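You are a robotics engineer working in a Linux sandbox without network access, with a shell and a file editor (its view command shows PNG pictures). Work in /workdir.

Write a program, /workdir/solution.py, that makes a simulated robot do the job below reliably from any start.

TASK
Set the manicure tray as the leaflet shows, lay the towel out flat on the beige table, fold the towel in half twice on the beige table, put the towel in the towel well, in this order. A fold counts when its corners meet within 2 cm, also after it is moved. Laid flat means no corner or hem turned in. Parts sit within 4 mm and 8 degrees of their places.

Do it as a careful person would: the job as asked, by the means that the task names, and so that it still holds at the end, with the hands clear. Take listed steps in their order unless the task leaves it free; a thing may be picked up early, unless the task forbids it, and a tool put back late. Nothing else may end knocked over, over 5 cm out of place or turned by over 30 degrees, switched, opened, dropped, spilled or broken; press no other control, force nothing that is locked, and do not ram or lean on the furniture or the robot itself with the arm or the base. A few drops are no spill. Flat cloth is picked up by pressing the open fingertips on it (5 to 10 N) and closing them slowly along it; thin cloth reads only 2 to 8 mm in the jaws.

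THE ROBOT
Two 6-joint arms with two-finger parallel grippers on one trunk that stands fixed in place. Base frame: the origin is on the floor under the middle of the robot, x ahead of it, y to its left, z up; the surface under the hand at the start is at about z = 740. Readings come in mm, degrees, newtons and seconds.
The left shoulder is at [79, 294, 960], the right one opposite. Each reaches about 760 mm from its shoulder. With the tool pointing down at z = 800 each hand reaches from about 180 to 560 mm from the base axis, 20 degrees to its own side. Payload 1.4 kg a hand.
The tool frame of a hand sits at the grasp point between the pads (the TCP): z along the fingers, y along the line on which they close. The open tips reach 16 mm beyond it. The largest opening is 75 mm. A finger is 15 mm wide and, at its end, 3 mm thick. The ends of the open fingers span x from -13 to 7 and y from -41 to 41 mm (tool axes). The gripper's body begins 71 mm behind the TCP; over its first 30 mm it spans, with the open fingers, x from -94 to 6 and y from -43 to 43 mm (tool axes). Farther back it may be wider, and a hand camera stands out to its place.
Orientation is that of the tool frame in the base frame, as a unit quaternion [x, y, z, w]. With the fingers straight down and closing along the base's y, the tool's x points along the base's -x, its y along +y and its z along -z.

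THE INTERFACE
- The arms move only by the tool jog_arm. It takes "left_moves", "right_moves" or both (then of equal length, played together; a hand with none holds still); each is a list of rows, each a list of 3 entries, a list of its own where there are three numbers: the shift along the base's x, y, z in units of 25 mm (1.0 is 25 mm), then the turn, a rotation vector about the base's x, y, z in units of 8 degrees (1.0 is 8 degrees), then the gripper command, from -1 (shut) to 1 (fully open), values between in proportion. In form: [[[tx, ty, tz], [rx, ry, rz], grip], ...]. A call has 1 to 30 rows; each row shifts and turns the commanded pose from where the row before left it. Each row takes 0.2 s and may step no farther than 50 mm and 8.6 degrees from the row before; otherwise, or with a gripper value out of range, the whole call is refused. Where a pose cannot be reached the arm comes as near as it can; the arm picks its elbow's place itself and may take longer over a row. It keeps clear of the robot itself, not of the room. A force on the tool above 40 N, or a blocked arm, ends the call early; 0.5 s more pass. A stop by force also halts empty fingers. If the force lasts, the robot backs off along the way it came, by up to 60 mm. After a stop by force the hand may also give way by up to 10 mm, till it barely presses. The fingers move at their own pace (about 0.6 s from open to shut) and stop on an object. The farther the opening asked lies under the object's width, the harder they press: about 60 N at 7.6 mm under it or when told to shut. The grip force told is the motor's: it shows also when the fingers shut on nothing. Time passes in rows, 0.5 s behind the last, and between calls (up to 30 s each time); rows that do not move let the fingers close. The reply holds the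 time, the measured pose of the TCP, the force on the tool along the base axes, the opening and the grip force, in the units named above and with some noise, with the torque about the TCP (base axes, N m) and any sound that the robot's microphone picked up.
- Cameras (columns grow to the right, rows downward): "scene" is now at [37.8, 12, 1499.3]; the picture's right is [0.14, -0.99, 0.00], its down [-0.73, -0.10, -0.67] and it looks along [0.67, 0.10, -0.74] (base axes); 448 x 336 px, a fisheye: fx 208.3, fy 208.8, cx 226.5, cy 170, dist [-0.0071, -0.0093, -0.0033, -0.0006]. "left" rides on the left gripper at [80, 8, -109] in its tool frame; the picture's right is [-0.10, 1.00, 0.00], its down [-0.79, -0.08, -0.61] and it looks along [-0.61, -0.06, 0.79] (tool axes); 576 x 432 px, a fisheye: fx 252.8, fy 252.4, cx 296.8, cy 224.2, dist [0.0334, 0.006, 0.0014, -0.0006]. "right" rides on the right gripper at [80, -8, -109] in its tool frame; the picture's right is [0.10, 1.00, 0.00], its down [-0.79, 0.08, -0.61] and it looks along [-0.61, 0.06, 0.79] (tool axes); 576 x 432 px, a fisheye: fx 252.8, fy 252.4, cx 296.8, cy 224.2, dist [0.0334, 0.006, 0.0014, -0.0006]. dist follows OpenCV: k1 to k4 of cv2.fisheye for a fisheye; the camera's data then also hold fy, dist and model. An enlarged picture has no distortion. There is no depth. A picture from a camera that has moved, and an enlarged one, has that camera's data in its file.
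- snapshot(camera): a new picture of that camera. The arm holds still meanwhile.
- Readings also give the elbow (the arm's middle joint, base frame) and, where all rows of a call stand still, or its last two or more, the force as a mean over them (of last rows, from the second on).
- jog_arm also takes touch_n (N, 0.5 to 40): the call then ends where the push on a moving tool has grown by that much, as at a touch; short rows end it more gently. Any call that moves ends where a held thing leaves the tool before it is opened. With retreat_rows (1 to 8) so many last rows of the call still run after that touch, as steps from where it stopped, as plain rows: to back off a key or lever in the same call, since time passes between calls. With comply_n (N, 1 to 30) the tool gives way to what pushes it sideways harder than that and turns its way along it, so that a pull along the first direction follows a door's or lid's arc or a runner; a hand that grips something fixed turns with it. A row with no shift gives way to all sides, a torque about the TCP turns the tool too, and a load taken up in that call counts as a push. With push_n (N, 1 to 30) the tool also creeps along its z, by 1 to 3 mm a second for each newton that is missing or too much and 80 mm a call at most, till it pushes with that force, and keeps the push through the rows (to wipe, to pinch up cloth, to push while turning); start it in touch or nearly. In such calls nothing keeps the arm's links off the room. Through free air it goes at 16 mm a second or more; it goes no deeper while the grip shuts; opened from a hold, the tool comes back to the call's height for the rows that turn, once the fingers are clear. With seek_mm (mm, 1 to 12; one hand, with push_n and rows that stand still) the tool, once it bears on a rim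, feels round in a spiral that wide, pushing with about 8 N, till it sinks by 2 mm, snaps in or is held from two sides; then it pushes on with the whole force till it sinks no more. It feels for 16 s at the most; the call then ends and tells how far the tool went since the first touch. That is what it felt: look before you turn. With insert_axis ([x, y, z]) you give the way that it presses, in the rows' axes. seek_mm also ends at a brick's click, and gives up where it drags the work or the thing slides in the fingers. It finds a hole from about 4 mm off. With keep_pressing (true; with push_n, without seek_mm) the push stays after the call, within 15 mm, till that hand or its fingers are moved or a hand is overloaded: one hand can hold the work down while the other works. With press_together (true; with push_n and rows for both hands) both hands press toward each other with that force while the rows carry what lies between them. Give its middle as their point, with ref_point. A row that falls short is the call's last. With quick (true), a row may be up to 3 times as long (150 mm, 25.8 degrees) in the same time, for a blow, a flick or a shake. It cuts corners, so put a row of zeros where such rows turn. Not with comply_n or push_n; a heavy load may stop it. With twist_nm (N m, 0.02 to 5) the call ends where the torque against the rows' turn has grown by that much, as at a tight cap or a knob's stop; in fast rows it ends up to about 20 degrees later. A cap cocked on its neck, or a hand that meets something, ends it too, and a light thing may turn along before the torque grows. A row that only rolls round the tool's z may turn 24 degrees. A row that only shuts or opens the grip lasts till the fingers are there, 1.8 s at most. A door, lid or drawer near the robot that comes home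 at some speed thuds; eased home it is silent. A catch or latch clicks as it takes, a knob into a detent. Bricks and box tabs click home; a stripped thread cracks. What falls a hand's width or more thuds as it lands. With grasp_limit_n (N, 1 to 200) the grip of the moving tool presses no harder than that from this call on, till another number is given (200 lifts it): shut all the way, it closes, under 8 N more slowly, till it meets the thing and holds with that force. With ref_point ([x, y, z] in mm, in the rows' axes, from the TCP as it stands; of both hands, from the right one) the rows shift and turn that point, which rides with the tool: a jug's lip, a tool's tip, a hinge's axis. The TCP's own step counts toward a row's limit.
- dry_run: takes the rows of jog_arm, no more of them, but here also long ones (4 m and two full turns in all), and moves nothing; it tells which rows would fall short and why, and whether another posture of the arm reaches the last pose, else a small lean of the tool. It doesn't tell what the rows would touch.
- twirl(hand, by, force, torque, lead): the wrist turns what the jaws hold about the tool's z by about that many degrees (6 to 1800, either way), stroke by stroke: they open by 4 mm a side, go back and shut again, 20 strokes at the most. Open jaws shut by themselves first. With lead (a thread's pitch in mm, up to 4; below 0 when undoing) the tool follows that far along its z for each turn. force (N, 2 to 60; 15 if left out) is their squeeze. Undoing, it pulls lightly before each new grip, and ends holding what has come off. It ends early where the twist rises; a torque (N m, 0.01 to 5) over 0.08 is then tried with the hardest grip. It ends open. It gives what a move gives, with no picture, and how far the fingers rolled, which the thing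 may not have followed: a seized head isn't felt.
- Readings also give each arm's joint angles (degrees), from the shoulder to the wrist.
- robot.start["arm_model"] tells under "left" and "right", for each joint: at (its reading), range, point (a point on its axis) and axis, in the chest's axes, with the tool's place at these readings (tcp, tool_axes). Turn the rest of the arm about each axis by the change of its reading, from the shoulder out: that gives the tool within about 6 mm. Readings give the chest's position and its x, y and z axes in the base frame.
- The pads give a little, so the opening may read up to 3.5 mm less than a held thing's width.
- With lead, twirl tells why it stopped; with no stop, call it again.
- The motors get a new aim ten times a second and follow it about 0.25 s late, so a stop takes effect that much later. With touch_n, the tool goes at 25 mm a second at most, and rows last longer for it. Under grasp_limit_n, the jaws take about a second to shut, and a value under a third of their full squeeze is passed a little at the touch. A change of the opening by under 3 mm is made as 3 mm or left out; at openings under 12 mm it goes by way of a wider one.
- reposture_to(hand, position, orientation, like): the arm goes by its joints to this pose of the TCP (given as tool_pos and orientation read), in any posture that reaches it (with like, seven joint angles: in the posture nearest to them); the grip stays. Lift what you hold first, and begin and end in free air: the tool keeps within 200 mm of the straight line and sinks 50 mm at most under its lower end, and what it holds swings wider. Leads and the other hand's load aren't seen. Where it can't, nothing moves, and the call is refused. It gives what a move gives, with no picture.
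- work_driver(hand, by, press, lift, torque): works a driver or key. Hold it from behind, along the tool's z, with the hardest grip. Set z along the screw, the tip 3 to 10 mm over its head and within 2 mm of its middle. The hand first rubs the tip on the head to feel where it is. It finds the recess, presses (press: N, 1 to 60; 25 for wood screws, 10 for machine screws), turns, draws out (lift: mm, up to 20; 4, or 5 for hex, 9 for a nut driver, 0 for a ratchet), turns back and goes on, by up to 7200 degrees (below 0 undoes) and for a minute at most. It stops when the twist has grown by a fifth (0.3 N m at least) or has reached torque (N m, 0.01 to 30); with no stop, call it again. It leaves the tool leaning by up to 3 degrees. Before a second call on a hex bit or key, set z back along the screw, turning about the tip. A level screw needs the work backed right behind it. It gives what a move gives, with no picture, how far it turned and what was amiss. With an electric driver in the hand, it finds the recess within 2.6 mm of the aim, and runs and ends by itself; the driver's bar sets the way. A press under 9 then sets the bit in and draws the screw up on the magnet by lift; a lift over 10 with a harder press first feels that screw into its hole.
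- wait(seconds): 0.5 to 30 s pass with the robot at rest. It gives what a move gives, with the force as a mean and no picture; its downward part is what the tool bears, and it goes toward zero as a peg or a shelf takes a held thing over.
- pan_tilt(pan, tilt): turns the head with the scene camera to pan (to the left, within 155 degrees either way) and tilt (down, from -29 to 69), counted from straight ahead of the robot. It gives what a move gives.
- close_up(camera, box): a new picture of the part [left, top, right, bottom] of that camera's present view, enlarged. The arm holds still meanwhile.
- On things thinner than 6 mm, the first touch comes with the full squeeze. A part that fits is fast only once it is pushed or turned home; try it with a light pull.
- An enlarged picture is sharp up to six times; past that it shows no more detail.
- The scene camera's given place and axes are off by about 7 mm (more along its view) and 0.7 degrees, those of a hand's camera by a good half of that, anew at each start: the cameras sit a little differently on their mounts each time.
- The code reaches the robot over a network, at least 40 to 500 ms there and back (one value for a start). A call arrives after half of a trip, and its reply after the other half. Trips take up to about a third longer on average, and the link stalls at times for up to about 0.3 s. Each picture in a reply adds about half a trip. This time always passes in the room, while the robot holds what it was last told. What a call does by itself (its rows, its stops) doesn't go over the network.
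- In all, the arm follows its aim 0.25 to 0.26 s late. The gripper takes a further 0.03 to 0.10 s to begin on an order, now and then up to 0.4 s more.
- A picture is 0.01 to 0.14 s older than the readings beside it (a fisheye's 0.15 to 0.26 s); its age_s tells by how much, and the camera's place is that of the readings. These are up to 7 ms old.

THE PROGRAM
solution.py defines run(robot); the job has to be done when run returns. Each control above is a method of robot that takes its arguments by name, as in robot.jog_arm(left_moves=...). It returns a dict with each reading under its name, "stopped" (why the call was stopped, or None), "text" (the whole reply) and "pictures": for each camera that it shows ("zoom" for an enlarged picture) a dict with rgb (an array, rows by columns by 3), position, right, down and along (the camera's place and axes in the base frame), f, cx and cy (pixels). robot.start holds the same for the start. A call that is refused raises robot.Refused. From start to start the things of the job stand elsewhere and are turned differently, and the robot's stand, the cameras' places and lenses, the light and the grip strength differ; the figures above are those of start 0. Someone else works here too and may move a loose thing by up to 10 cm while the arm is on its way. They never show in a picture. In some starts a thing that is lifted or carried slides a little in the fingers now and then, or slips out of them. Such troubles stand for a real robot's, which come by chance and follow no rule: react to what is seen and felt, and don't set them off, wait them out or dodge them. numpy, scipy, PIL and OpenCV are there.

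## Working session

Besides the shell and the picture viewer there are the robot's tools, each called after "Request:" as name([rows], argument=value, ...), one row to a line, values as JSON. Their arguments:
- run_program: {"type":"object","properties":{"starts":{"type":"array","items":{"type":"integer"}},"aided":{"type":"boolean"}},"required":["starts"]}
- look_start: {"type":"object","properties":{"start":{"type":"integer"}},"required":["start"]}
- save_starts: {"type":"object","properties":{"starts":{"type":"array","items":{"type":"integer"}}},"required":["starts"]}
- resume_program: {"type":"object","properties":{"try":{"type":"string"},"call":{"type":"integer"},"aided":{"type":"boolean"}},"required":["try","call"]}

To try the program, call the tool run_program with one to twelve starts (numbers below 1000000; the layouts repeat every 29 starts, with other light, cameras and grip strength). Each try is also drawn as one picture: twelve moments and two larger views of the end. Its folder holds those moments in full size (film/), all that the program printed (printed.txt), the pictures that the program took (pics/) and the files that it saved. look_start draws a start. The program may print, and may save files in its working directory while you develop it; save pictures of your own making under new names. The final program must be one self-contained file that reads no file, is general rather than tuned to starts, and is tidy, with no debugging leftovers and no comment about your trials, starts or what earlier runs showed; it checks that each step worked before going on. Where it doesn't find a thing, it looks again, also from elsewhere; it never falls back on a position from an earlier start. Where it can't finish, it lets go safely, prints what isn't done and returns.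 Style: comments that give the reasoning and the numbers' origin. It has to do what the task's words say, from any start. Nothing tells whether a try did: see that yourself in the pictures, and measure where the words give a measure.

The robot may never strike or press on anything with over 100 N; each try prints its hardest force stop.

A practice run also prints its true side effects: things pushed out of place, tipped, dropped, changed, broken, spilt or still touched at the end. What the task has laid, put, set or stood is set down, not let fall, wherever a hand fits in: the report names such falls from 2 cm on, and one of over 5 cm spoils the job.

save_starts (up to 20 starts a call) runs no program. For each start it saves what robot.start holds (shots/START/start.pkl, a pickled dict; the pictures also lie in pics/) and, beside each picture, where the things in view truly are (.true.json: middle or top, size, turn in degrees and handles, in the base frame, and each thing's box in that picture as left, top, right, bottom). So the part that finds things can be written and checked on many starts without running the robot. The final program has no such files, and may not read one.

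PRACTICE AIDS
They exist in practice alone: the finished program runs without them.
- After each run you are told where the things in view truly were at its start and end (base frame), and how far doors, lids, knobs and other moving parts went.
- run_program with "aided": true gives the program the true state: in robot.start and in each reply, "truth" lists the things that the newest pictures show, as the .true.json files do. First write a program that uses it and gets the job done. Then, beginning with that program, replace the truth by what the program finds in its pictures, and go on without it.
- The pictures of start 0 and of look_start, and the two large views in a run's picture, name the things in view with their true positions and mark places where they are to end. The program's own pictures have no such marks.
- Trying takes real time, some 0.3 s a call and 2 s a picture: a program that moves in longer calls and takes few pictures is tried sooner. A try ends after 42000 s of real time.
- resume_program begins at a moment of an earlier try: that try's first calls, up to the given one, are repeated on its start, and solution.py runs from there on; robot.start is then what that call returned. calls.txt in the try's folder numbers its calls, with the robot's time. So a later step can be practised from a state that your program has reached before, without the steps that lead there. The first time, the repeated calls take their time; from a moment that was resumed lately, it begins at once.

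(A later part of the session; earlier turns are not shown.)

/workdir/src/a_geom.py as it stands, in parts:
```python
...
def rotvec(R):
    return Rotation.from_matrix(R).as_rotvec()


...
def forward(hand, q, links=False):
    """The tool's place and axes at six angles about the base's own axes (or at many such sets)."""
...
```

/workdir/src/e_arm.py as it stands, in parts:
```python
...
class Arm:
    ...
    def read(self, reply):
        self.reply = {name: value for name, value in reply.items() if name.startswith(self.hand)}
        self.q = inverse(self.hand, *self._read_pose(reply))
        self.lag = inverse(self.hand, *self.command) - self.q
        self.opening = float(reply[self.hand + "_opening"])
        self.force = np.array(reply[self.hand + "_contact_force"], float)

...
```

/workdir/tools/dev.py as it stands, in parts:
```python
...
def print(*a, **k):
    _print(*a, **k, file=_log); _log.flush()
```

```bash
cd /workdir && cat > /tmp/lag.py <<'E'
import glob,pickle,numpy as np
exec(open('/workdir/src/a_geom.py').read())
np.set_printoptions(precision=2,suppress=True,linewidth=200)
def levers(hand,q):
    # gravity torque about each joint of unit masses at forearm middle, wrist, hand
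    def pts(q):
        p,R,(sh,el,pj,wr,out)=forward(hand,q,links=True)
        return np.array([el[2],pj[2],wr[2],(p+R@[-25,0,-110.])[2]])
    return np.array([(pts(q+0.01*np.eye(6)[j])-pts(q))/np.radians(0.01)/1000 for j in range(6)])
D={}
for f in sorted(glob.glob('/workdir/runs/049_*/lag.pkl')):
    for h,b,q,lag,fo,n in pickle.load(open(f,'rb')):
        D.setdefault((f.split('/')[3],h),[]).append((q,q-b,lag,-levers(h,q),n))
if __name__=='__main__':
  for j in range(6):
    print('joint',j)
    for k,L in D.items():
        L=[x for x in L if abs(x[1][j])>1.5]
        q,dq,lag,lv,n=map(np.array,zip(*L)); s=np.sign(dq[:,j]); g=lv[:,j,3]
        A=np.c_[np.ones(len(s)),g,s,s*np.abs(g)]
        if j==0: A[:,1]=np.radians(q[:,4]); A[:,3]=0
        x=np.linalg.lstsq(A,lag[:,j],rcond=None)[0]
        print('  ',k[0][4:],k[1][0],len(s),x,'rms %.2f'%np.std(lag[:,j]-A@x),'const-model rms %.2f'%np.std(lag[:,j]-s*np.mean(s*lag[:,j])),'g range',g.min().round(2),g.max().round(2))
E
python /tmp/lag.py
```

```text
joint 0
   start0 l 32 [ 0.03 -0.1   0.33  0.  ] rms 0.08 const-model rms 0.09 g range -0.0 -0.0
   start0 r 33 [-0.23 -0.61  0.33  0.  ] rms 0.18 const-model rms 0.25 g range -0.0 -0.0
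   start1 l 31 [ 0.04 -0.14  0.34  0.  ] rms 0.12 const-model rms 0.13 g range -0.0 -0.0
   start1 r 35 [-0.24 -0.67  0.33  0.  ] rms 0.24 const-model rms 0.31 g range -0.0 -0.0
   start2 l 30 [-0.05 -0.02  0.46  0.  ] rms 0.11 const-model rms 0.11 g range -0.0 -0.0
   start2 r 31 [-0.2  -0.7   0.44  0.  ] rms 0.21 const-model rms 0.29 g range -0.0 -0.0
   start3 l 30 [ 0.04 -0.11  0.39  0.  ] rms 0.15 const-model rms 0.15 g range -0.0 -0.0
   start3 r 36 [-0.29 -0.77  0.33  0.  ] rms 0.20 const-model rms 0.30 g range -0.0 -0.0
   start5 l 36 [ 0.05 -0.07  0.32  0.  ] rms 0.18 const-model rms 0.18 g range -0.0 -0.0
   start5 r 35 [-0.32 -0.6   0.31  0.  ] rms 0.18 const-model rms 0.25 g range -0.0 -0.0
   start7 l 32 [ 0.02 -0.13  0.3   0.  ] rms 0.13 const-model rms 0.13 g range -0.0 -0.0
   start7 r 37 [-0.3  -0.59  0.28  0.  ] rms 0.17 const-model rms 0.23 g range -0.0 -0.0
joint 1
   start0 l 32 [ 0.06 -0.59  0.    3.51] rms 0.19 const-model rms 0.37 g range 0.2 0.52
   start0 r 32 [ 0.27 -1.91  0.11  3.19] rms 0.17 const-model rms 0.35 g range 0.2 0.53
   start1 l 32 [ 0.07 -0.73  0.13  3.41] rms 0.17 const-model rms 0.35 g range 0.2 0.52
   start1 r 32 [ 0.29 -1.55  0.12  3.3 ] rms 0.20 const-model rms 0.36 g range 0.2 0.52
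   start2 l 32 [ 0.08 -0.39  0.11  3.18] rms 0.19 const-model rms 0.35 g range 0.2 0.52
   start2 r 32 [ 0.35 -1.73 -0.12  3.86] rms 0.22 const-model rms 0.41 g range 0.2 0.53
   start3 l 32 [-0.13 -0.25  0.17  2.87] rms 0.16 const-model rms 0.32 g range 0.2 0.52
   start3 r 32 [ 0.41 -1.81 -0.01  3.6 ] rms 0.24 const-model rms 0.40 g range 0.2 0.52
   start5 l 32 [-0.04 -0.17  0.12  3.37] rms 0.21 const-model rms 0.38 g range 0.2 0.52
   start5 r 32 [ 0.4  -1.95  0.14  3.24] rms 0.22 const-model rms 0.37 g range 0.2 0.53
   start7 l 32 [-0.01 -0.45  0.07  3.33] rms 0.14 const-model rms 0.34 g range 0.2 0.52
   start7 r 32 [ 0.53 -2.21  0.09  3.52] rms 0.18 const-model rms 0.37 g range 0.2 0.53
joint 2
   start0 l 61 [-0.79  2.74  0.93  0.46] rms 0.36 const-model rms 0.38 g range 0.22 0.35
   start0 r 59 [-2.41  9.7   0.99 -0.05] rms 0.22 const-model rms 0.43 g range 0.22 0.35
   start1 l 55 [-0.23  0.7   1.    0.5 ] rms 0.32 const-model rms 0.32 g range 0.22 0.35
   start1 r 59 [-0.79  3.05  0.91  0.32] rms 0.24 const-model rms 0.27 g range 0.22 0.36
   start2 l 61 [-0.07 -0.25  0.96  0.1 ] rms 0.30 const-model rms 0.30 g range 0.22 0.35
   start2 r 58 [-1.2   4.83  1.07  0.06] rms 0.32 const-model rms 0.37 g range 0.22 0.35
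   start3 l 59 [-0.44  1.7   0.89  0.49] rms 0.32 const-model rms 0.32 g range 0.22 0.35
   start3 r 58 [-1.25  4.73  1.3  -0.73] rms 0.31 const-model rms 0.36 g range 0.22 0.35
   start5 l 61 [-0.45  1.11  0.97  0.32] rms 0.32 const-model rms 0.32 g range 0.22 0.36
   start5 r 58 [-1.91  7.87  1.15 -0.28] rms 0.31 const-model rms 0.43 g range 0.22 0.35
   start7 l 60 [ 0.13 -0.23  0.52  1.69] rms 0.28 const-model rms 0.29 g range 0.22 0.35
   start7 r 60 [-1.37  5.45  0.95  0.13] rms 0.36 const-model rms 0.41 g range 0.22 0.36
joint 3
   start0 l 74 [-0.19 -2.59  0.67  4.02] rms 0.35 const-model rms 0.39 g range -0.02 0.11
   start0 r 73 [-0.1  -7.78  0.66  4.22] rms 0.18 const-model rms 0.38 g range -0.02 0.11
   start1 l 73 [-0.19 -1.22  0.75  4.24] rms 0.27 const-model rms 0.31 g range -0.02 0.11
   start1 r 70 [-0.03 -3.69  0.92  2.96] rms 0.24 const-model rms 0.30 g range -0.02 0.11
   start2 l 69 [-0.13 -2.45  0.86  3.12] rms 0.25 const-model rms 0.28 g range -0.02 0.11
   start2 r 74 [-0.14 -4.45  0.75  2.02] rms 0.29 const-model rms 0.34 g range -0.02 0.11
   start3 l 71 [-0.26 -1.19  0.91  1.72] rms 0.27 const-model rms 0.29 g range -0.02 0.11
   start3 r 71 [-0.09 -5.01  0.95  1.58] rms 0.29 const-model rms 0.36 g range -0.02 0.11
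   start5 l 74 [-0.18 -1.24  0.66  4.04] rms 0.33 const-model rms 0.36 g range -0.02 0.11
   start5 r 73 [-0.19 -7.12  0.78  2.91] rms 0.22 const-model rms 0.37 g range -0.02 0.11
   start7 l 72 [-0.26 -2.85  0.88  3.71] rms 0.30 const-model rms 0.34 g range -0.02 0.11
   start7 r 71 [-0.02 -5.89  0.78  3.58] rms 0.28 const-model rms 0.38 g range -0.02 0.11
joint 4
   start0 l 31 [ -0.12 -10.     0.84   5.31] rms 0.16 const-model rms 0.21 g range -0.02 0.02
   start0 r 29 [ 0.   -8.63  0.97  4.97] rms 0.19 const-model rms 0.22 g range -0.02 0.02
   start1 l 31 [-0.09 -5.4   0.85  3.97] rms 0.14 const-model rms 0.16 g range -0.02 0.02
   start1 r 31 [ 0.11 -6.85  0.81 10.41] rms 0.19 const-model rms 0.23 g range -0.02 0.02
   start2 l 32 [-0.04 -7.99  0.7   7.99] rms 0.14 const-model rms 0.18 g range -0.02 0.02
   start2 r 31 [  0.05 -12.7    0.87   6.37] rms 0.17 const-model rms 0.24 g range -0.02 0.02
   start3 l 33 [-0.08 -5.04  0.63 16.9 ] rms 0.23 const-model rms 0.28 g range -0.02 0.02
   start3 r 31 [  0.08 -11.86   0.93   5.4 ] rms 0.22 const-model rms 0.26 g range -0.02 0.02
   start5 l 33 [-0.11 -4.2   0.66 13.08] rms 0.20 const-model rms 0.23 g range -0.02 0.02
   start5 r 29 [  0.1  -12.23   1.02   3.42] rms 0.21 const-model rms 0.26 g range -0.02 0.02
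   start7 l 31 [-0.1  -8.38  0.75  2.31] rms 0.13 const-model rms 0.17 g range -0.02 0.02
   start7 r 31 [ 0.05 -9.78  0.82  6.7 ] rms 0.15 const-model rms 0.20 g range -0.02 0.02
joint 5
   start0 l 43 [  0.02 -12.01   0.94  -2.62] rms 0.15 const-model rms 0.15 g range -0.0 0.01
   start0 r 43 [ 0.05 20.53  1.01 16.07] rms 0.28 const-model rms 0.29 g range -0.0 0.01
   start1 l 43 [ -0.08  -0.85   0.79 -17.  ] rms 0.18 const-model rms 0.18 g range -0.0 0.01
   start1 r 43 [ 0.16 31.29  0.87 21.32] rms 0.30 const-model rms 0.33 g range -0.0 0.01
   start2 l 44 [  0.03   3.47   0.76 -10.66] rms 0.16 const-model rms 0.16 g range -0.0 0.01
   start2 r 43 [ 0.16 44.62  0.73 23.99] rms 0.31 const-model rms 0.36 g range -0.0 0.01
   start3 l 43 [-0.02 -0.78  1.03 -4.81] rms 0.13 const-model rms 0.13 g range -0.0 0.01
   start3 r 43 [ 0.2  33.14  0.68 27.51] rms 0.33 const-model rms 0.37 g range -0.0 0.01
   start5 l 43 [ -0.04 -14.02   0.7    9.18] rms 0.13 const-model rms 0.14 g range -0.0 0.01
   start5 r 43 [ 0.26 12.96  0.71 21.03] rms 0.27 const-model rms 0.29 g range -0.0 0.01
   start7 l 43 [ 0.01 -0.25  0.92 -0.49] rms 0.17 const-model rms 0.17 g range -0.0 0.01
   start7 r 43 [ 0.17 19.1   0.71 22.03] rms 0.27 const-model rms 0.29 g range -0.0 0.01
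```

```bash
cd /workdir && cat src/g_rig.py; grep DBG runs/049_*/log.txt
```

```text
def tray_pose(place):
    """Axes and origin of the tray from its x, y and turn."""
    return rz(place[2]), np.array([place[0], place[1], TABLE_Z])


def fit_tray(view, place, filled=(), search=0.0, near=False):
    R, p = tray_pose(place)
    fit = TrayFit(view, view.R.T @ R, view.R.T @ (p - view.p), filled)
    return (fit.search(search) if search else fit).refine(doubt=2.0 if near else 30.0)


def tray_place(fit):
    """The x, y and turn of the tray that a fit stands for."""
    R, p = fit.view.R @ fit.R, fit.view.p + fit.view.R @ fit.t
    return np.array([p[0], p[1], math.degrees(math.atan2(R[1, 0], R[0, 0]))])


def commonest(pixels):
    """Log colour of the commonest hue among these pixels: that of the bare table."""
    colours = log_colour(pixels)
    chroma = colours[:, :2] - colours[:, 1:]
    near = spatial.distance.cdist(chroma[::10], chroma) < 0.05
    return np.median(colours[near[near.sum(1).argmax()]], 0)


class Plan:
    """A picture redrawn from straight above, true for things at height z."""

    def __init__(self, view, low, high, z, mm=1.0):
        self.low, self.mm = np.array(low, float), mm
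        x, y = np.meshgrid(np.arange(low[0], high[0], mm), np.arange(low[1], high[1], mm))
        self.xy = np.dstack([x, y])
        px = view.project(np.dstack([x, y, np.full_like(x, z)]))
        self.seen = view.inside(px)
        self.rgb = cv2.remap(view.rgb, px.astype(np.float32), None, cv2.INTER_LINEAR)

    def to_mm(self, px):
        return self.low + np.asarray(px, float) * self.mm

    def to_px(self, xy):
        return (np.asarray(xy, float)[..., :2] - self.low) / self.mm


class Rig:
    """Both arms and the head camera, brought to one frame by pictures of the tray."""

    def __init__(self, robot):
        self.robot = robot
        self.arms = {hand: Arm(robot, hand) for hand in SIDE}
        self.arms["left"].other, self.arms["right"].other = self.arms["right"], self.arms["left"]
        self.head_fix = np.zeros(3), np.eye(3)
        self.tray = None
        self.wide = None
        self.room = Room(self.arms)
        self.front = self.side = None

    def rest_joints(self, hand):
        """Raised and drawn back, where the arm hides nothing from the head camera."""
        return np.array([0.0, -45.0, 5.0, -35.0, 0.0, 0.0])

    def _head_view(self, pic):
        view = View(pic)
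        view.p, view.R = view.p + view.R @ self.head_fix[0], view.R @ self.head_fix[1]
        return view

    def overview(self):
        self.wide = self._head_view(self.robot.snapshot(camera="scene")["pictures"]["scene"])
        return self.wide

    def close_view(self, points, border=4):
        box = box_around(self.wide, points, border, 74)
        return self._head_view(self.robot.close_up(camera="scene", box=box)["pictures"]["zoom"])

    def table_colour(self):
        plan = Plan(self.wide, (270, -600), (600, 400), TABLE_Z, 6.0)
        return commonest(plan.rgb[plan.seen])

    def tray_corners(self, place=None):
        R, p = tray_pose(self.tray if place is None else place)
        return np.array([[a * TRAY_HALF[0], b * TRAY_HALF[1], TRAY_TOP]
                         for a, b in ((-1, -1), (1, -1), (1, 1), (-1, 1))]) @ R.T + p

    def find_tray(self, filled=()):
        """Finds the tray anywhere on the table from the head; returns its fit."""
        self.overview()
        plan = Plan(self.wide, (150, -500), (800, 450), TABLE_Z + TRAY_TOP, 4.0)
        c = log_colour(plan.rgb) - self.table_colour()
        # Wood is 0.33 warmer than the table; everything else here is cooler or far redder.
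        wood = (np.abs(warmth(c) - 0.42) < 0.25) & (np.abs(c[..., 0] - c[..., 1] - 0.15) < 0.2)
        wood = wood.astype(np.float32)
        grid = np.dstack(np.meshgrid(np.arange(-55, 56), np.arange(-55, 56))) * plan.mm
        best = -1e9
        for turn in range(0, 180, 3):
            beyond = (np.abs(grid @ rz(turn)[:2, :2]) - TRAY_HALF).max(2)
            score = cv2.filter2D(wood, -1, (beyond < 0) - 1.0 * ((beyond > 4) & (beyond < 24)))
            if score.max() > best:
                best = score.max()
                place = np.r_[plan.to_mm(np.unravel_index(score.argmax(), score.shape)[::-1]), turn]
        view = self.close_view(self.tray_corners(place))
        fits = [fit_tray(view, place + [0, 0, flip + d], filled).refine((14, 9, 6, 4, 3, 2, 2))
                for flip in (0, 180) for d in (-3, 0, 3)]
        fit = max(fits, key=lambda f: f.count)
        if fit.share < 0.55 or fit.count < 180:
            raise Trouble("the tray is not in view")
        return fit

    def find_table(self):
        """Finds the table's front and left edges, and with them the wall and the window sill.

        The wall stands 15 mm behind the left edge; the sill juts out by 50 mm."""
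        view = self.close_view(np.array([[150.0, 100.0, TABLE_Z], [150.0, 620.0, TABLE_Z], [750.0, 620.0, TABLE_Z]]))
        plan = Plan(view, (120, 120), (700, 660), TABLE_Z, 2.0)
        c = cv2.GaussianBlur(log_colour(plan.rgb), (0, 0), 0.8)
        x, y = plan.xy[0, :, 0], plan.xy[:, 0, 1]
        # The grey wall is about 0.25 cooler than the table.
        cooler = np.median(warmth(c[:-8, x > 300]) - warmth(c[8:, x > 300]), 1) * (y[4:-4] > 340)
        if cooler.max() < 0.08:
            raise Trouble("the table's edge is not in view")
        self.side = float(y[4:-4][cooler > 0.9 * cooler.max()].mean()) - 4
        # In front, the table's rim is the last step from dark to light; beyond it only shadows vary.
        light = c[y < self.side - 20].mean(2)
        lighter = np.percentile(light[:, 6:] - light[:, :-6], 35, axis=0) * (x[3:-3] < 340)
        peaks = (lighter == ndimage.maximum_filter1d(lighter, 7)) & (lighter > min(0.15, 0.9 * lighter.max()))
        self.front = float(x[3:-3][peaks].max())
        self.room.solids["wall"] = upright_box([-600, self.side + 12, 0], [1500, self.side + 500, 2500])
        self.room.solids["sill"] = upright_box([-600, self.side - 38, 985], [self.front + 200, self.side + 500, 1035])

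    def set_tray(self, place):
        self.tray = place
        R, p = tray_pose(place)
        self.room.solids["tray"] = Solid(p, R, np.r_[TRAY_HALF, TRAY_TOP])

    def survey_poses(self, hand):
        """Varied poses, well above everything, from which the hand camera sees the tray."""
        rng, side, found = np.random.default_rng(0), SIDE[hand], []
        for _ in range(900):
            p = np.array([rng.uniform(230, 480), self.tray[1] + side * rng.uniform(-40, 260), rng.uniform(915, 960)])
            heading = math.degrees(math.atan2(p[1] - 300 * side, p[0] - 60))
            R = tool_R(heading, rng.uniform(-15, 30), rng.uniform(-20, 20)) @ rz(rng.uniform(-90, 90))
            mount_p, mount_R = self.arms[hand].mount
            eye = p + R @ mount_p
            seen = (self.tray_corners() - eye) @ R @ mount_R
            # In the camera's axes the gripper hides what lies below the picture's middle.
            across, down = np.degrees(np.arctan2(seen[:, :2], seen[:, 2:])).T
            if (joint_margin(inverse(hand, p, R)) > 6 and eye[2] > 960 and max(eye[1], p[1], (p - R @ TCP_FROM_WRIST)[1]) < 300 and np.abs(across).max() < 62
                    and down.min() > -52 and down.mean() < -8):
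                found.append(inverse(hand, p, R))
        found = [q for q, gap in zip(found, self.room.gaps(self.arms[hand], found, 75.0) if found else ()) if gap > 35]
        if len(found) < 12:
            raise Trouble("the tray cannot be seen from the %s hand" % hand)
        found, chosen = np.array(found), [0]
        scaled = found / found.std(0)
        while len(chosen) < 12:
            chosen.append(int(np.linalg.norm(scaled[:, None] - scaled[chosen], axis=2).min(1).argmax()))
        tour, left = [self.arms[hand].joints()], [found[i] for i in chosen]
        while left:
            tour.append(left.pop(int(np.argmin([np.linalg.norm(q - tour[-1]) for q in left]))))
        return tour[1:]

    def _solve(self, samples):
        """Least squares for the tray's place and both arms' corrections."""
        hands, n = list(SIDE), len(CORRECTION_START)

        def misfit(x):
            tray_R, tray_p = tray_pose(x[:3])
            out = [(x[:3] - self.tray) / [15.0, 15.0, 1.5]]
            fixes = {hand: x[3 + i * n:3 + (i + 1) * n] for i, hand in enumerate(hands)}
            feet = {hand: footing(hand, fixes[hand]) for hand in hands}
            out += [(fix - CORRECTION_START) / CORRECTION_SPREAD for fix in fixes.values()]
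            for hand, q, lean, fit_R, fit_t in samples:
                p, R = forward(hand, corrected_joints(q, lean, fixes[hand]))
                foot_R, foot_t = feet[hand]
                p, R = foot_R @ p + foot_t, foot_R @ R
                mount_p, mount_R = self.arms[hand].camera_in_tool(fixes[hand])
                seen_R = tray_R @ fit_R.T @ mount_R.T
                seen_p = tray_p - tray_R @ fit_R.T @ fit_t - seen_R @ mount_p
                # One picture tells the tool's pose to about 0.6 mm and 0.12 degrees.
                turn = seen_R @ R.T
                out += [(p - seen_p) / 0.6, np.degrees((turn - turn.T)[[2, 0, 1], [1, 2, 0]] / 2) / 0.12]
            return np.concatenate(out)

        start = np.concatenate([self.tray] + [self.arms[hand].fix for hand in hands])
        result = optimize.least_squares(misfit, start, loss="soft_l1", f_scale=2.0, max_nfev=25, x_scale="jac")
        self.tray = result.x[:3]
        for i, hand in enumerate(hands):
            self.arms[hand].set_fix(result.x[3 + i * n:3 + (i + 1) * n])
        return 0.6 * np.linalg.norm(result.fun[3 + 2 * n:].reshape(-1, 6)[:, :3], axis=1)

    def _fix_head(self, fit):
        """Shifts and turns the head camera on its mount so that it sees the tray where it is."""
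        view = fit.view
        R, p = tray_pose(self.tray)
        given_R, given_t = view.R.T @ R, view.R.T @ (p - view.p)
        turn = rotvec(fit.R @ given_R.T)
        seen = np.r_[fit.t - rot(turn) @ given_t, turn]
        # The mount is off by about 7 mm and 0.7 degrees; edges err together, hence the 0.1.
        prior = np.diag([1 / 7.0 ** 2] * 3 + [1 / 0.012 ** 2] * 3)
        d = np.linalg.solve(0.1 * fit.info + prior, 0.1 * fit.info @ seen)
        shift, turn = -rot(d[3:]).T @ d[:3], rot(d[3:]).T
        self.head_fix = self.head_fix[0] + self.head_fix[1] @ shift, self.head_fix[1] @ turn

    def go_rest(self, hand):
        arm = self.arms[hand]
        if np.abs(arm.joints() - self.rest_joints(hand)).max() > 5:
            self.room.travel(arm, self.rest_joints(hand), step=45.0)
        # In free air friction explains 7 mm and 3.5 degrees; more means that the record of the command is off.
        if (np.array(pose_gap(arm.command, forward(hand, arm.q))) > (9.0, 4.5)).any():
            print("DBG resync", hand, pose_gap(arm.command, forward(hand, arm.q)))
            arm.resume(arm.reply)

    def rest_both(self):
        """The right arm goes first, as it may pen the left one in at the wall; else the other way round."""
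        try:
            self.go_rest("right")
        except Trouble:
            self.go_rest("left")
            self.go_rest("right")
        self.go_rest("left")

    def calibrate(self):
        self.robot.pan_tilt(pan=0, tilt=60)
        self.rest_both()
        for _ in range(3):
            before = self.tray = tray_place(self.find_tray())
            samples = []
            for hand, arm in self.arms.items():
                for q in self.survey_poses(hand):
                    try:
                        self.room.travel(arm, q)
                    except Trouble:
                        continue
                    arm.jaws(75, rows=2)
                    fit = fit_tray(arm.look(), before, search=7.0)
                    if fit.share > 0.65 and fit.count > 170:
                        samples.append((hand, arm.q, arm.lean, fit.R, fit.t))
                self.go_rest(hand)
            fit = self.find_tray()
            moved = np.abs(wrap(tray_place(fit) - before)) > [3.0, 3.0, 0.7]
            enough = all(sum(s[0] == hand for s in samples) >= 6 for hand in SIDE)
            if enough and not moved.any():
                misses = self._solve(samples)
                self.samples = samples
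                self._fix_head(fit)
                print("DBG calib", len(samples), np.round(misses, 1), self.tray, before)
                self.overview()
                self.set_tray(self.tray)
                self.find_table()
                return
        raise Trouble("the cameras could not be set against the tray")
runs/049_start0/log.txt:DBG resync left (np.float64(9.066896532183442), 2.123369600044583)
runs/049_start1/log.txt:DBG resync right (np.float64(11.640829760676898), 2.5845676342797974)
runs/049_start2/log.txt:DBG resync right (np.float64(11.437419782494844), 2.4980475333162904)
runs/049_start3/log.txt:DBG resync right (np.float64(12.743550870656481), 2.7031907083354625)
runs/049_start7/log.txt:DBG resync left (np.float64(11.79771331233971), 2.621097400313922)
```

```bash
cd /workdir && cat > /tmp/lag2.py <<'E'
import sys; sys.path.insert(0,'/tmp')
from lag import *
def jac(hand,q):
    p,R=forward(hand,q); P,RR=forward(hand,q+0.01*np.eye(6))
    return np.c_[(P-p)/0.01,[np.degrees(rotvec(r@R.T))/0.01 for r in RR]].T
for k,L in D.items():
    rows=[];y=[];js=[];ts=[]
    for t,(q,dq,lag,lv,n) in enumerate(L):
        Ji=np.linalg.inv(jac(k[1],q))
        for j in range(6):
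            if abs(dq[j])>1.5:
                r=np.zeros(6+6+3+3+6); r[:6]=Ji[j]; s=np.sign(dq[j]); r[6+j]=s
                if 1<=j<=3: r[12+j-1]=s*abs(lv[j,3]); r[15+j-1]=lv[j,3]
                r[18:]=Ji[j]*(t/len(L)-.5)*float(sys.argv[1])
                rows.append(r); y.append(lag[j]); js.append(j)
    A=np.array(rows); y=np.array(y); js=np.array(js)
    x=np.linalg.lstsq(np.vstack([A,0.01*np.eye(A.shape[1])]),np.r_[y,np.zeros(A.shape[1])],rcond=None)[0]; e=y-A@x
    print(k[0][4:],k[1][0],'off',x[:6].round(1),'f',x[6:12],'c',x[12:15].round(1),'sag',x[15:18].round(1),'rms',np.array([e[js==j].std() for j in range(6)]), x[18:].round(1) if float(sys.argv[1]) else '')
E
python /tmp/lag2.py 0;  python /tmp/lag2.py 1
```

```text
start0 l off [ 2.6  0.1  1.  -0.  -0.4 -0.1] f [0.35 0.08 0.85 0.68 0.89 0.96] c [3.3 0.7 3.8] sag [-0.9  1.4 -1.2] rms [0.1  0.18 0.35 0.32 0.19 0.15] 
start0 r off [ 0.6 -2.3  2.7 -0.4 -0.6 -0.1] f [0.36 0.41 0.83 0.64 1.02 1.06] c [2.4 0.4 4.4] sag [-0.6  1.9 -2.8] rms [0.25 0.24 0.3  0.19 0.19 0.28] 
start1 l off [-0.1  0.2 -0.5 -0.  -0.  -0.1] f [0.35 0.16 0.93 0.76 0.89 0.74] c [3.3 0.7 4.2] sag [-0.4 -0.8 -0.8] rms [0.13 0.17 0.31 0.26 0.16 0.18] 
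start1 r off [-0.4 -1.7  0.7 -0.1 -0.2  0. ] f [0.36 0.26 0.86 0.9  0.92 0.93] c [2.9 0.5 3.2] sag [-0.7  0.4 -2. ] rms [0.31 0.21 0.25 0.23 0.21 0.3 ] 
start2 l off [ 1.5 -0.1  0.  -0.  -0.2 -0. ] f [0.49 0.12 0.95 0.87 0.77 0.73] c [3.1 0.1 3. ] sag [-0.7  0.3 -2.3] rms [0.12 0.19 0.3  0.24 0.18 0.16] 
start2 r off [-1.1 -1.3  0.7 -0.2 -0.2  0. ] f [0.46 0.1  0.97 0.73 0.95 0.8 ] c [3.3 0.5 2.4] sag [-0.1 -0.3 -1.2] rms [0.27 0.26 0.34 0.25 0.2  0.31] 
start3 l off [ 2.4 -0.1  1.4 -0.  -0.6 -0. ] f [0.39 0.25 0.9  0.92 0.77 1.02] c [2.7 0.4 1.6] sag [-0.6  0.9  2.3] rms [0.15 0.16 0.3  0.26 0.27 0.14] 
start3 r off [-1.2 -1.9  1.3 -0.2 -0.3  0. ] f [0.35 0.28 1.28 0.94 1.01 0.75] c [ 2.8 -0.6  1.9] sag [ 0.2 -0.5 -0.2] rms [0.27 0.27 0.27 0.24 0.22 0.33] 
start5 l off [ 1.8  0.2  0.2  0.  -0.2 -0.1] f [0.33 0.11 0.95 0.66 0.77 0.76] c [3.4 0.3 3.9] sag [-0.9  0.7 -1.9] rms [0.19 0.2  0.3  0.29 0.23 0.14] 
start5 r off [-0.2 -2.4  1.4 -0.3 -0.4 -0. ] f [0.34 0.41 1.03 0.76 1.09 0.78] c [2.5 0.2 3.2] sag [-0.4  1.  -2.9] rms [0.23 0.27 0.37 0.2  0.21 0.26] 
start7 l off [-1.1  0.1 -1.2  0.   0.  -0.1] f [0.3  0.08 0.5  0.88 0.77 0.93] c [3.3 1.8 3.7] sag [-0.  -1.6 -2.1] rms [0.13 0.15 0.27 0.29 0.17 0.17] 
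start7 r off [-2.1 -1.2  0.8 -0.1 -0.2 -0.1] f [0.28 0.38 0.87 0.77 0.89 0.77] c [2.7 0.5 3.9] sag [ 0.2 -0.7 -2.3] rms [0.22 0.25 0.36 0.24 0.17 0.22] 
start0 l off [ 1.8 -0.2 -0.4 -0.  -0.3 -0.1] f [0.34 0.   0.84 0.71 0.89 0.94] c [3.5 0.7 3.5] sag [-1.   0.4  1.9] rms [0.09 0.17 0.28 0.27 0.19 0.15] [-0.1 -0.4 -2.9  0.  -0.2 -0.1]
start0 r off [ 0.5 -2.7  1.2 -0.3 -0.5 -0.2] f [0.34 0.15 0.88 0.66 1.01 1.03] c [3.1 0.3 4.4] sag [-1.1  1.6 -0. ] rms [0.11 0.19 0.2  0.17 0.18 0.15] [-3.6 -2.5 -1.1 -0.1 -0.2  0. ]
start1 l off [-0.8  0.  -1.6 -0.   0.1 -0.1] f [0.34 0.12 0.94 0.78 0.89 0.73] c [3.4 0.7 4. ] sag [-0.4 -1.6  0.7] rms [0.12 0.16 0.26 0.24 0.15 0.18] [-0.5  0.1 -2.2  0.2  0.  -0. ]
start1 r off [-0.2 -2.4 -0.2 -0.1 -0.2 -0. ] f [0.35 0.08 0.86 0.91 0.91 0.9 ] c [3.4 0.5 3.1] sag [-1.2  0.6  0.6] rms [0.13 0.2  0.23 0.22 0.2  0.14] [-3.1 -4.5 -0.4 -0.1 -0.3 -0.2]
start2 l off [ 0.7 -0.4 -1.1 -0.  -0.  -0. ] f [0.47 0.17 0.9  0.89 0.77 0.73] c [3.  0.3 2.8] sag [-0.7 -0.5 -0.6] rms [0.12 0.19 0.25 0.19 0.18 0.16] [ 0.5 -0.2 -3.2  0.2  0.  -0.1]
start2 r off [-0.9 -2.  -0.2 -0.1 -0.2 -0.1] f [ 0.42 -0.11  1.04  0.74  0.94  0.78] c [3.8 0.2 2.4] sag [-0.6 -0.2  1.1] rms [0.15 0.23 0.32 0.24 0.18 0.13] [-3.  -3.1 -0.   0.  -0.4  0.1]
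start3 l off [ 2.2 -0.2  1.2 -0.1 -0.6 -0. ] f [0.39 0.31 0.87 0.92 0.77 1.02] c [2.5 0.6 1.6] sag [-0.6  0.7  2.5] rms [0.15 0.17 0.29 0.25 0.26 0.14] [ 0.5  0.1 -1.2  0.3  0.  -0. ]
start3 r off [-0.6 -2.6  0.8 -0.3 -0.3 -0.1] f [0.35 0.17 1.28 0.94 1.   0.73] c [ 3.1 -0.6  1.9] sag [-0.4 -0.   1.5] rms [0.16 0.22 0.26 0.23 0.19 0.16] [-2.  -3.7  0.2  0.  -0.3  0.2]
start5 l off [ 1.2  0.1 -0.8  0.  -0.1 -0.1] f [0.33 0.05 0.89 0.68 0.76 0.75] c [3.6 0.5 3.7] sag [-0.9 -0.1 -0.5] rms [0.18 0.19 0.26 0.27 0.23 0.14] [-0.6 -0.3 -2.   0.1 -0.  -0.2]
start5 r off [-0.4 -2.7 -0.  -0.2 -0.3 -0.1] f [0.32 0.15 1.06 0.78 1.07 0.75] c [ 3.2 -0.   3.1] sag [-0.8  0.6  0.3] rms [0.16 0.24 0.28 0.18 0.2  0.15] [-3.1 -2.1 -0.9 -0.1 -0.3  0.1]
start7 l off [-1.4 -0.1 -1.7 -0.   0.1 -0.1] f [0.29 0.07 0.48 0.9  0.77 0.93] c [3.3 1.9 3.6] sag [ 0.  -2.1 -0.2] rms [0.13 0.16 0.26 0.26 0.14 0.18] [ 0.8  1.  -0.9  0.3 -0.3  0.1]
start7 r off [-2.3 -1.5 -0.4 -0.  -0.1 -0.1] f [0.27 0.23 0.89 0.78 0.89 0.75] c [3.1 0.4 3.8] sag [-0.1 -1.  -0.4] rms [0.13 0.21 0.33 0.23 0.17 0.13] [-2.9 -2.5 -1.6 -0.  -0.1 -0.1]
```

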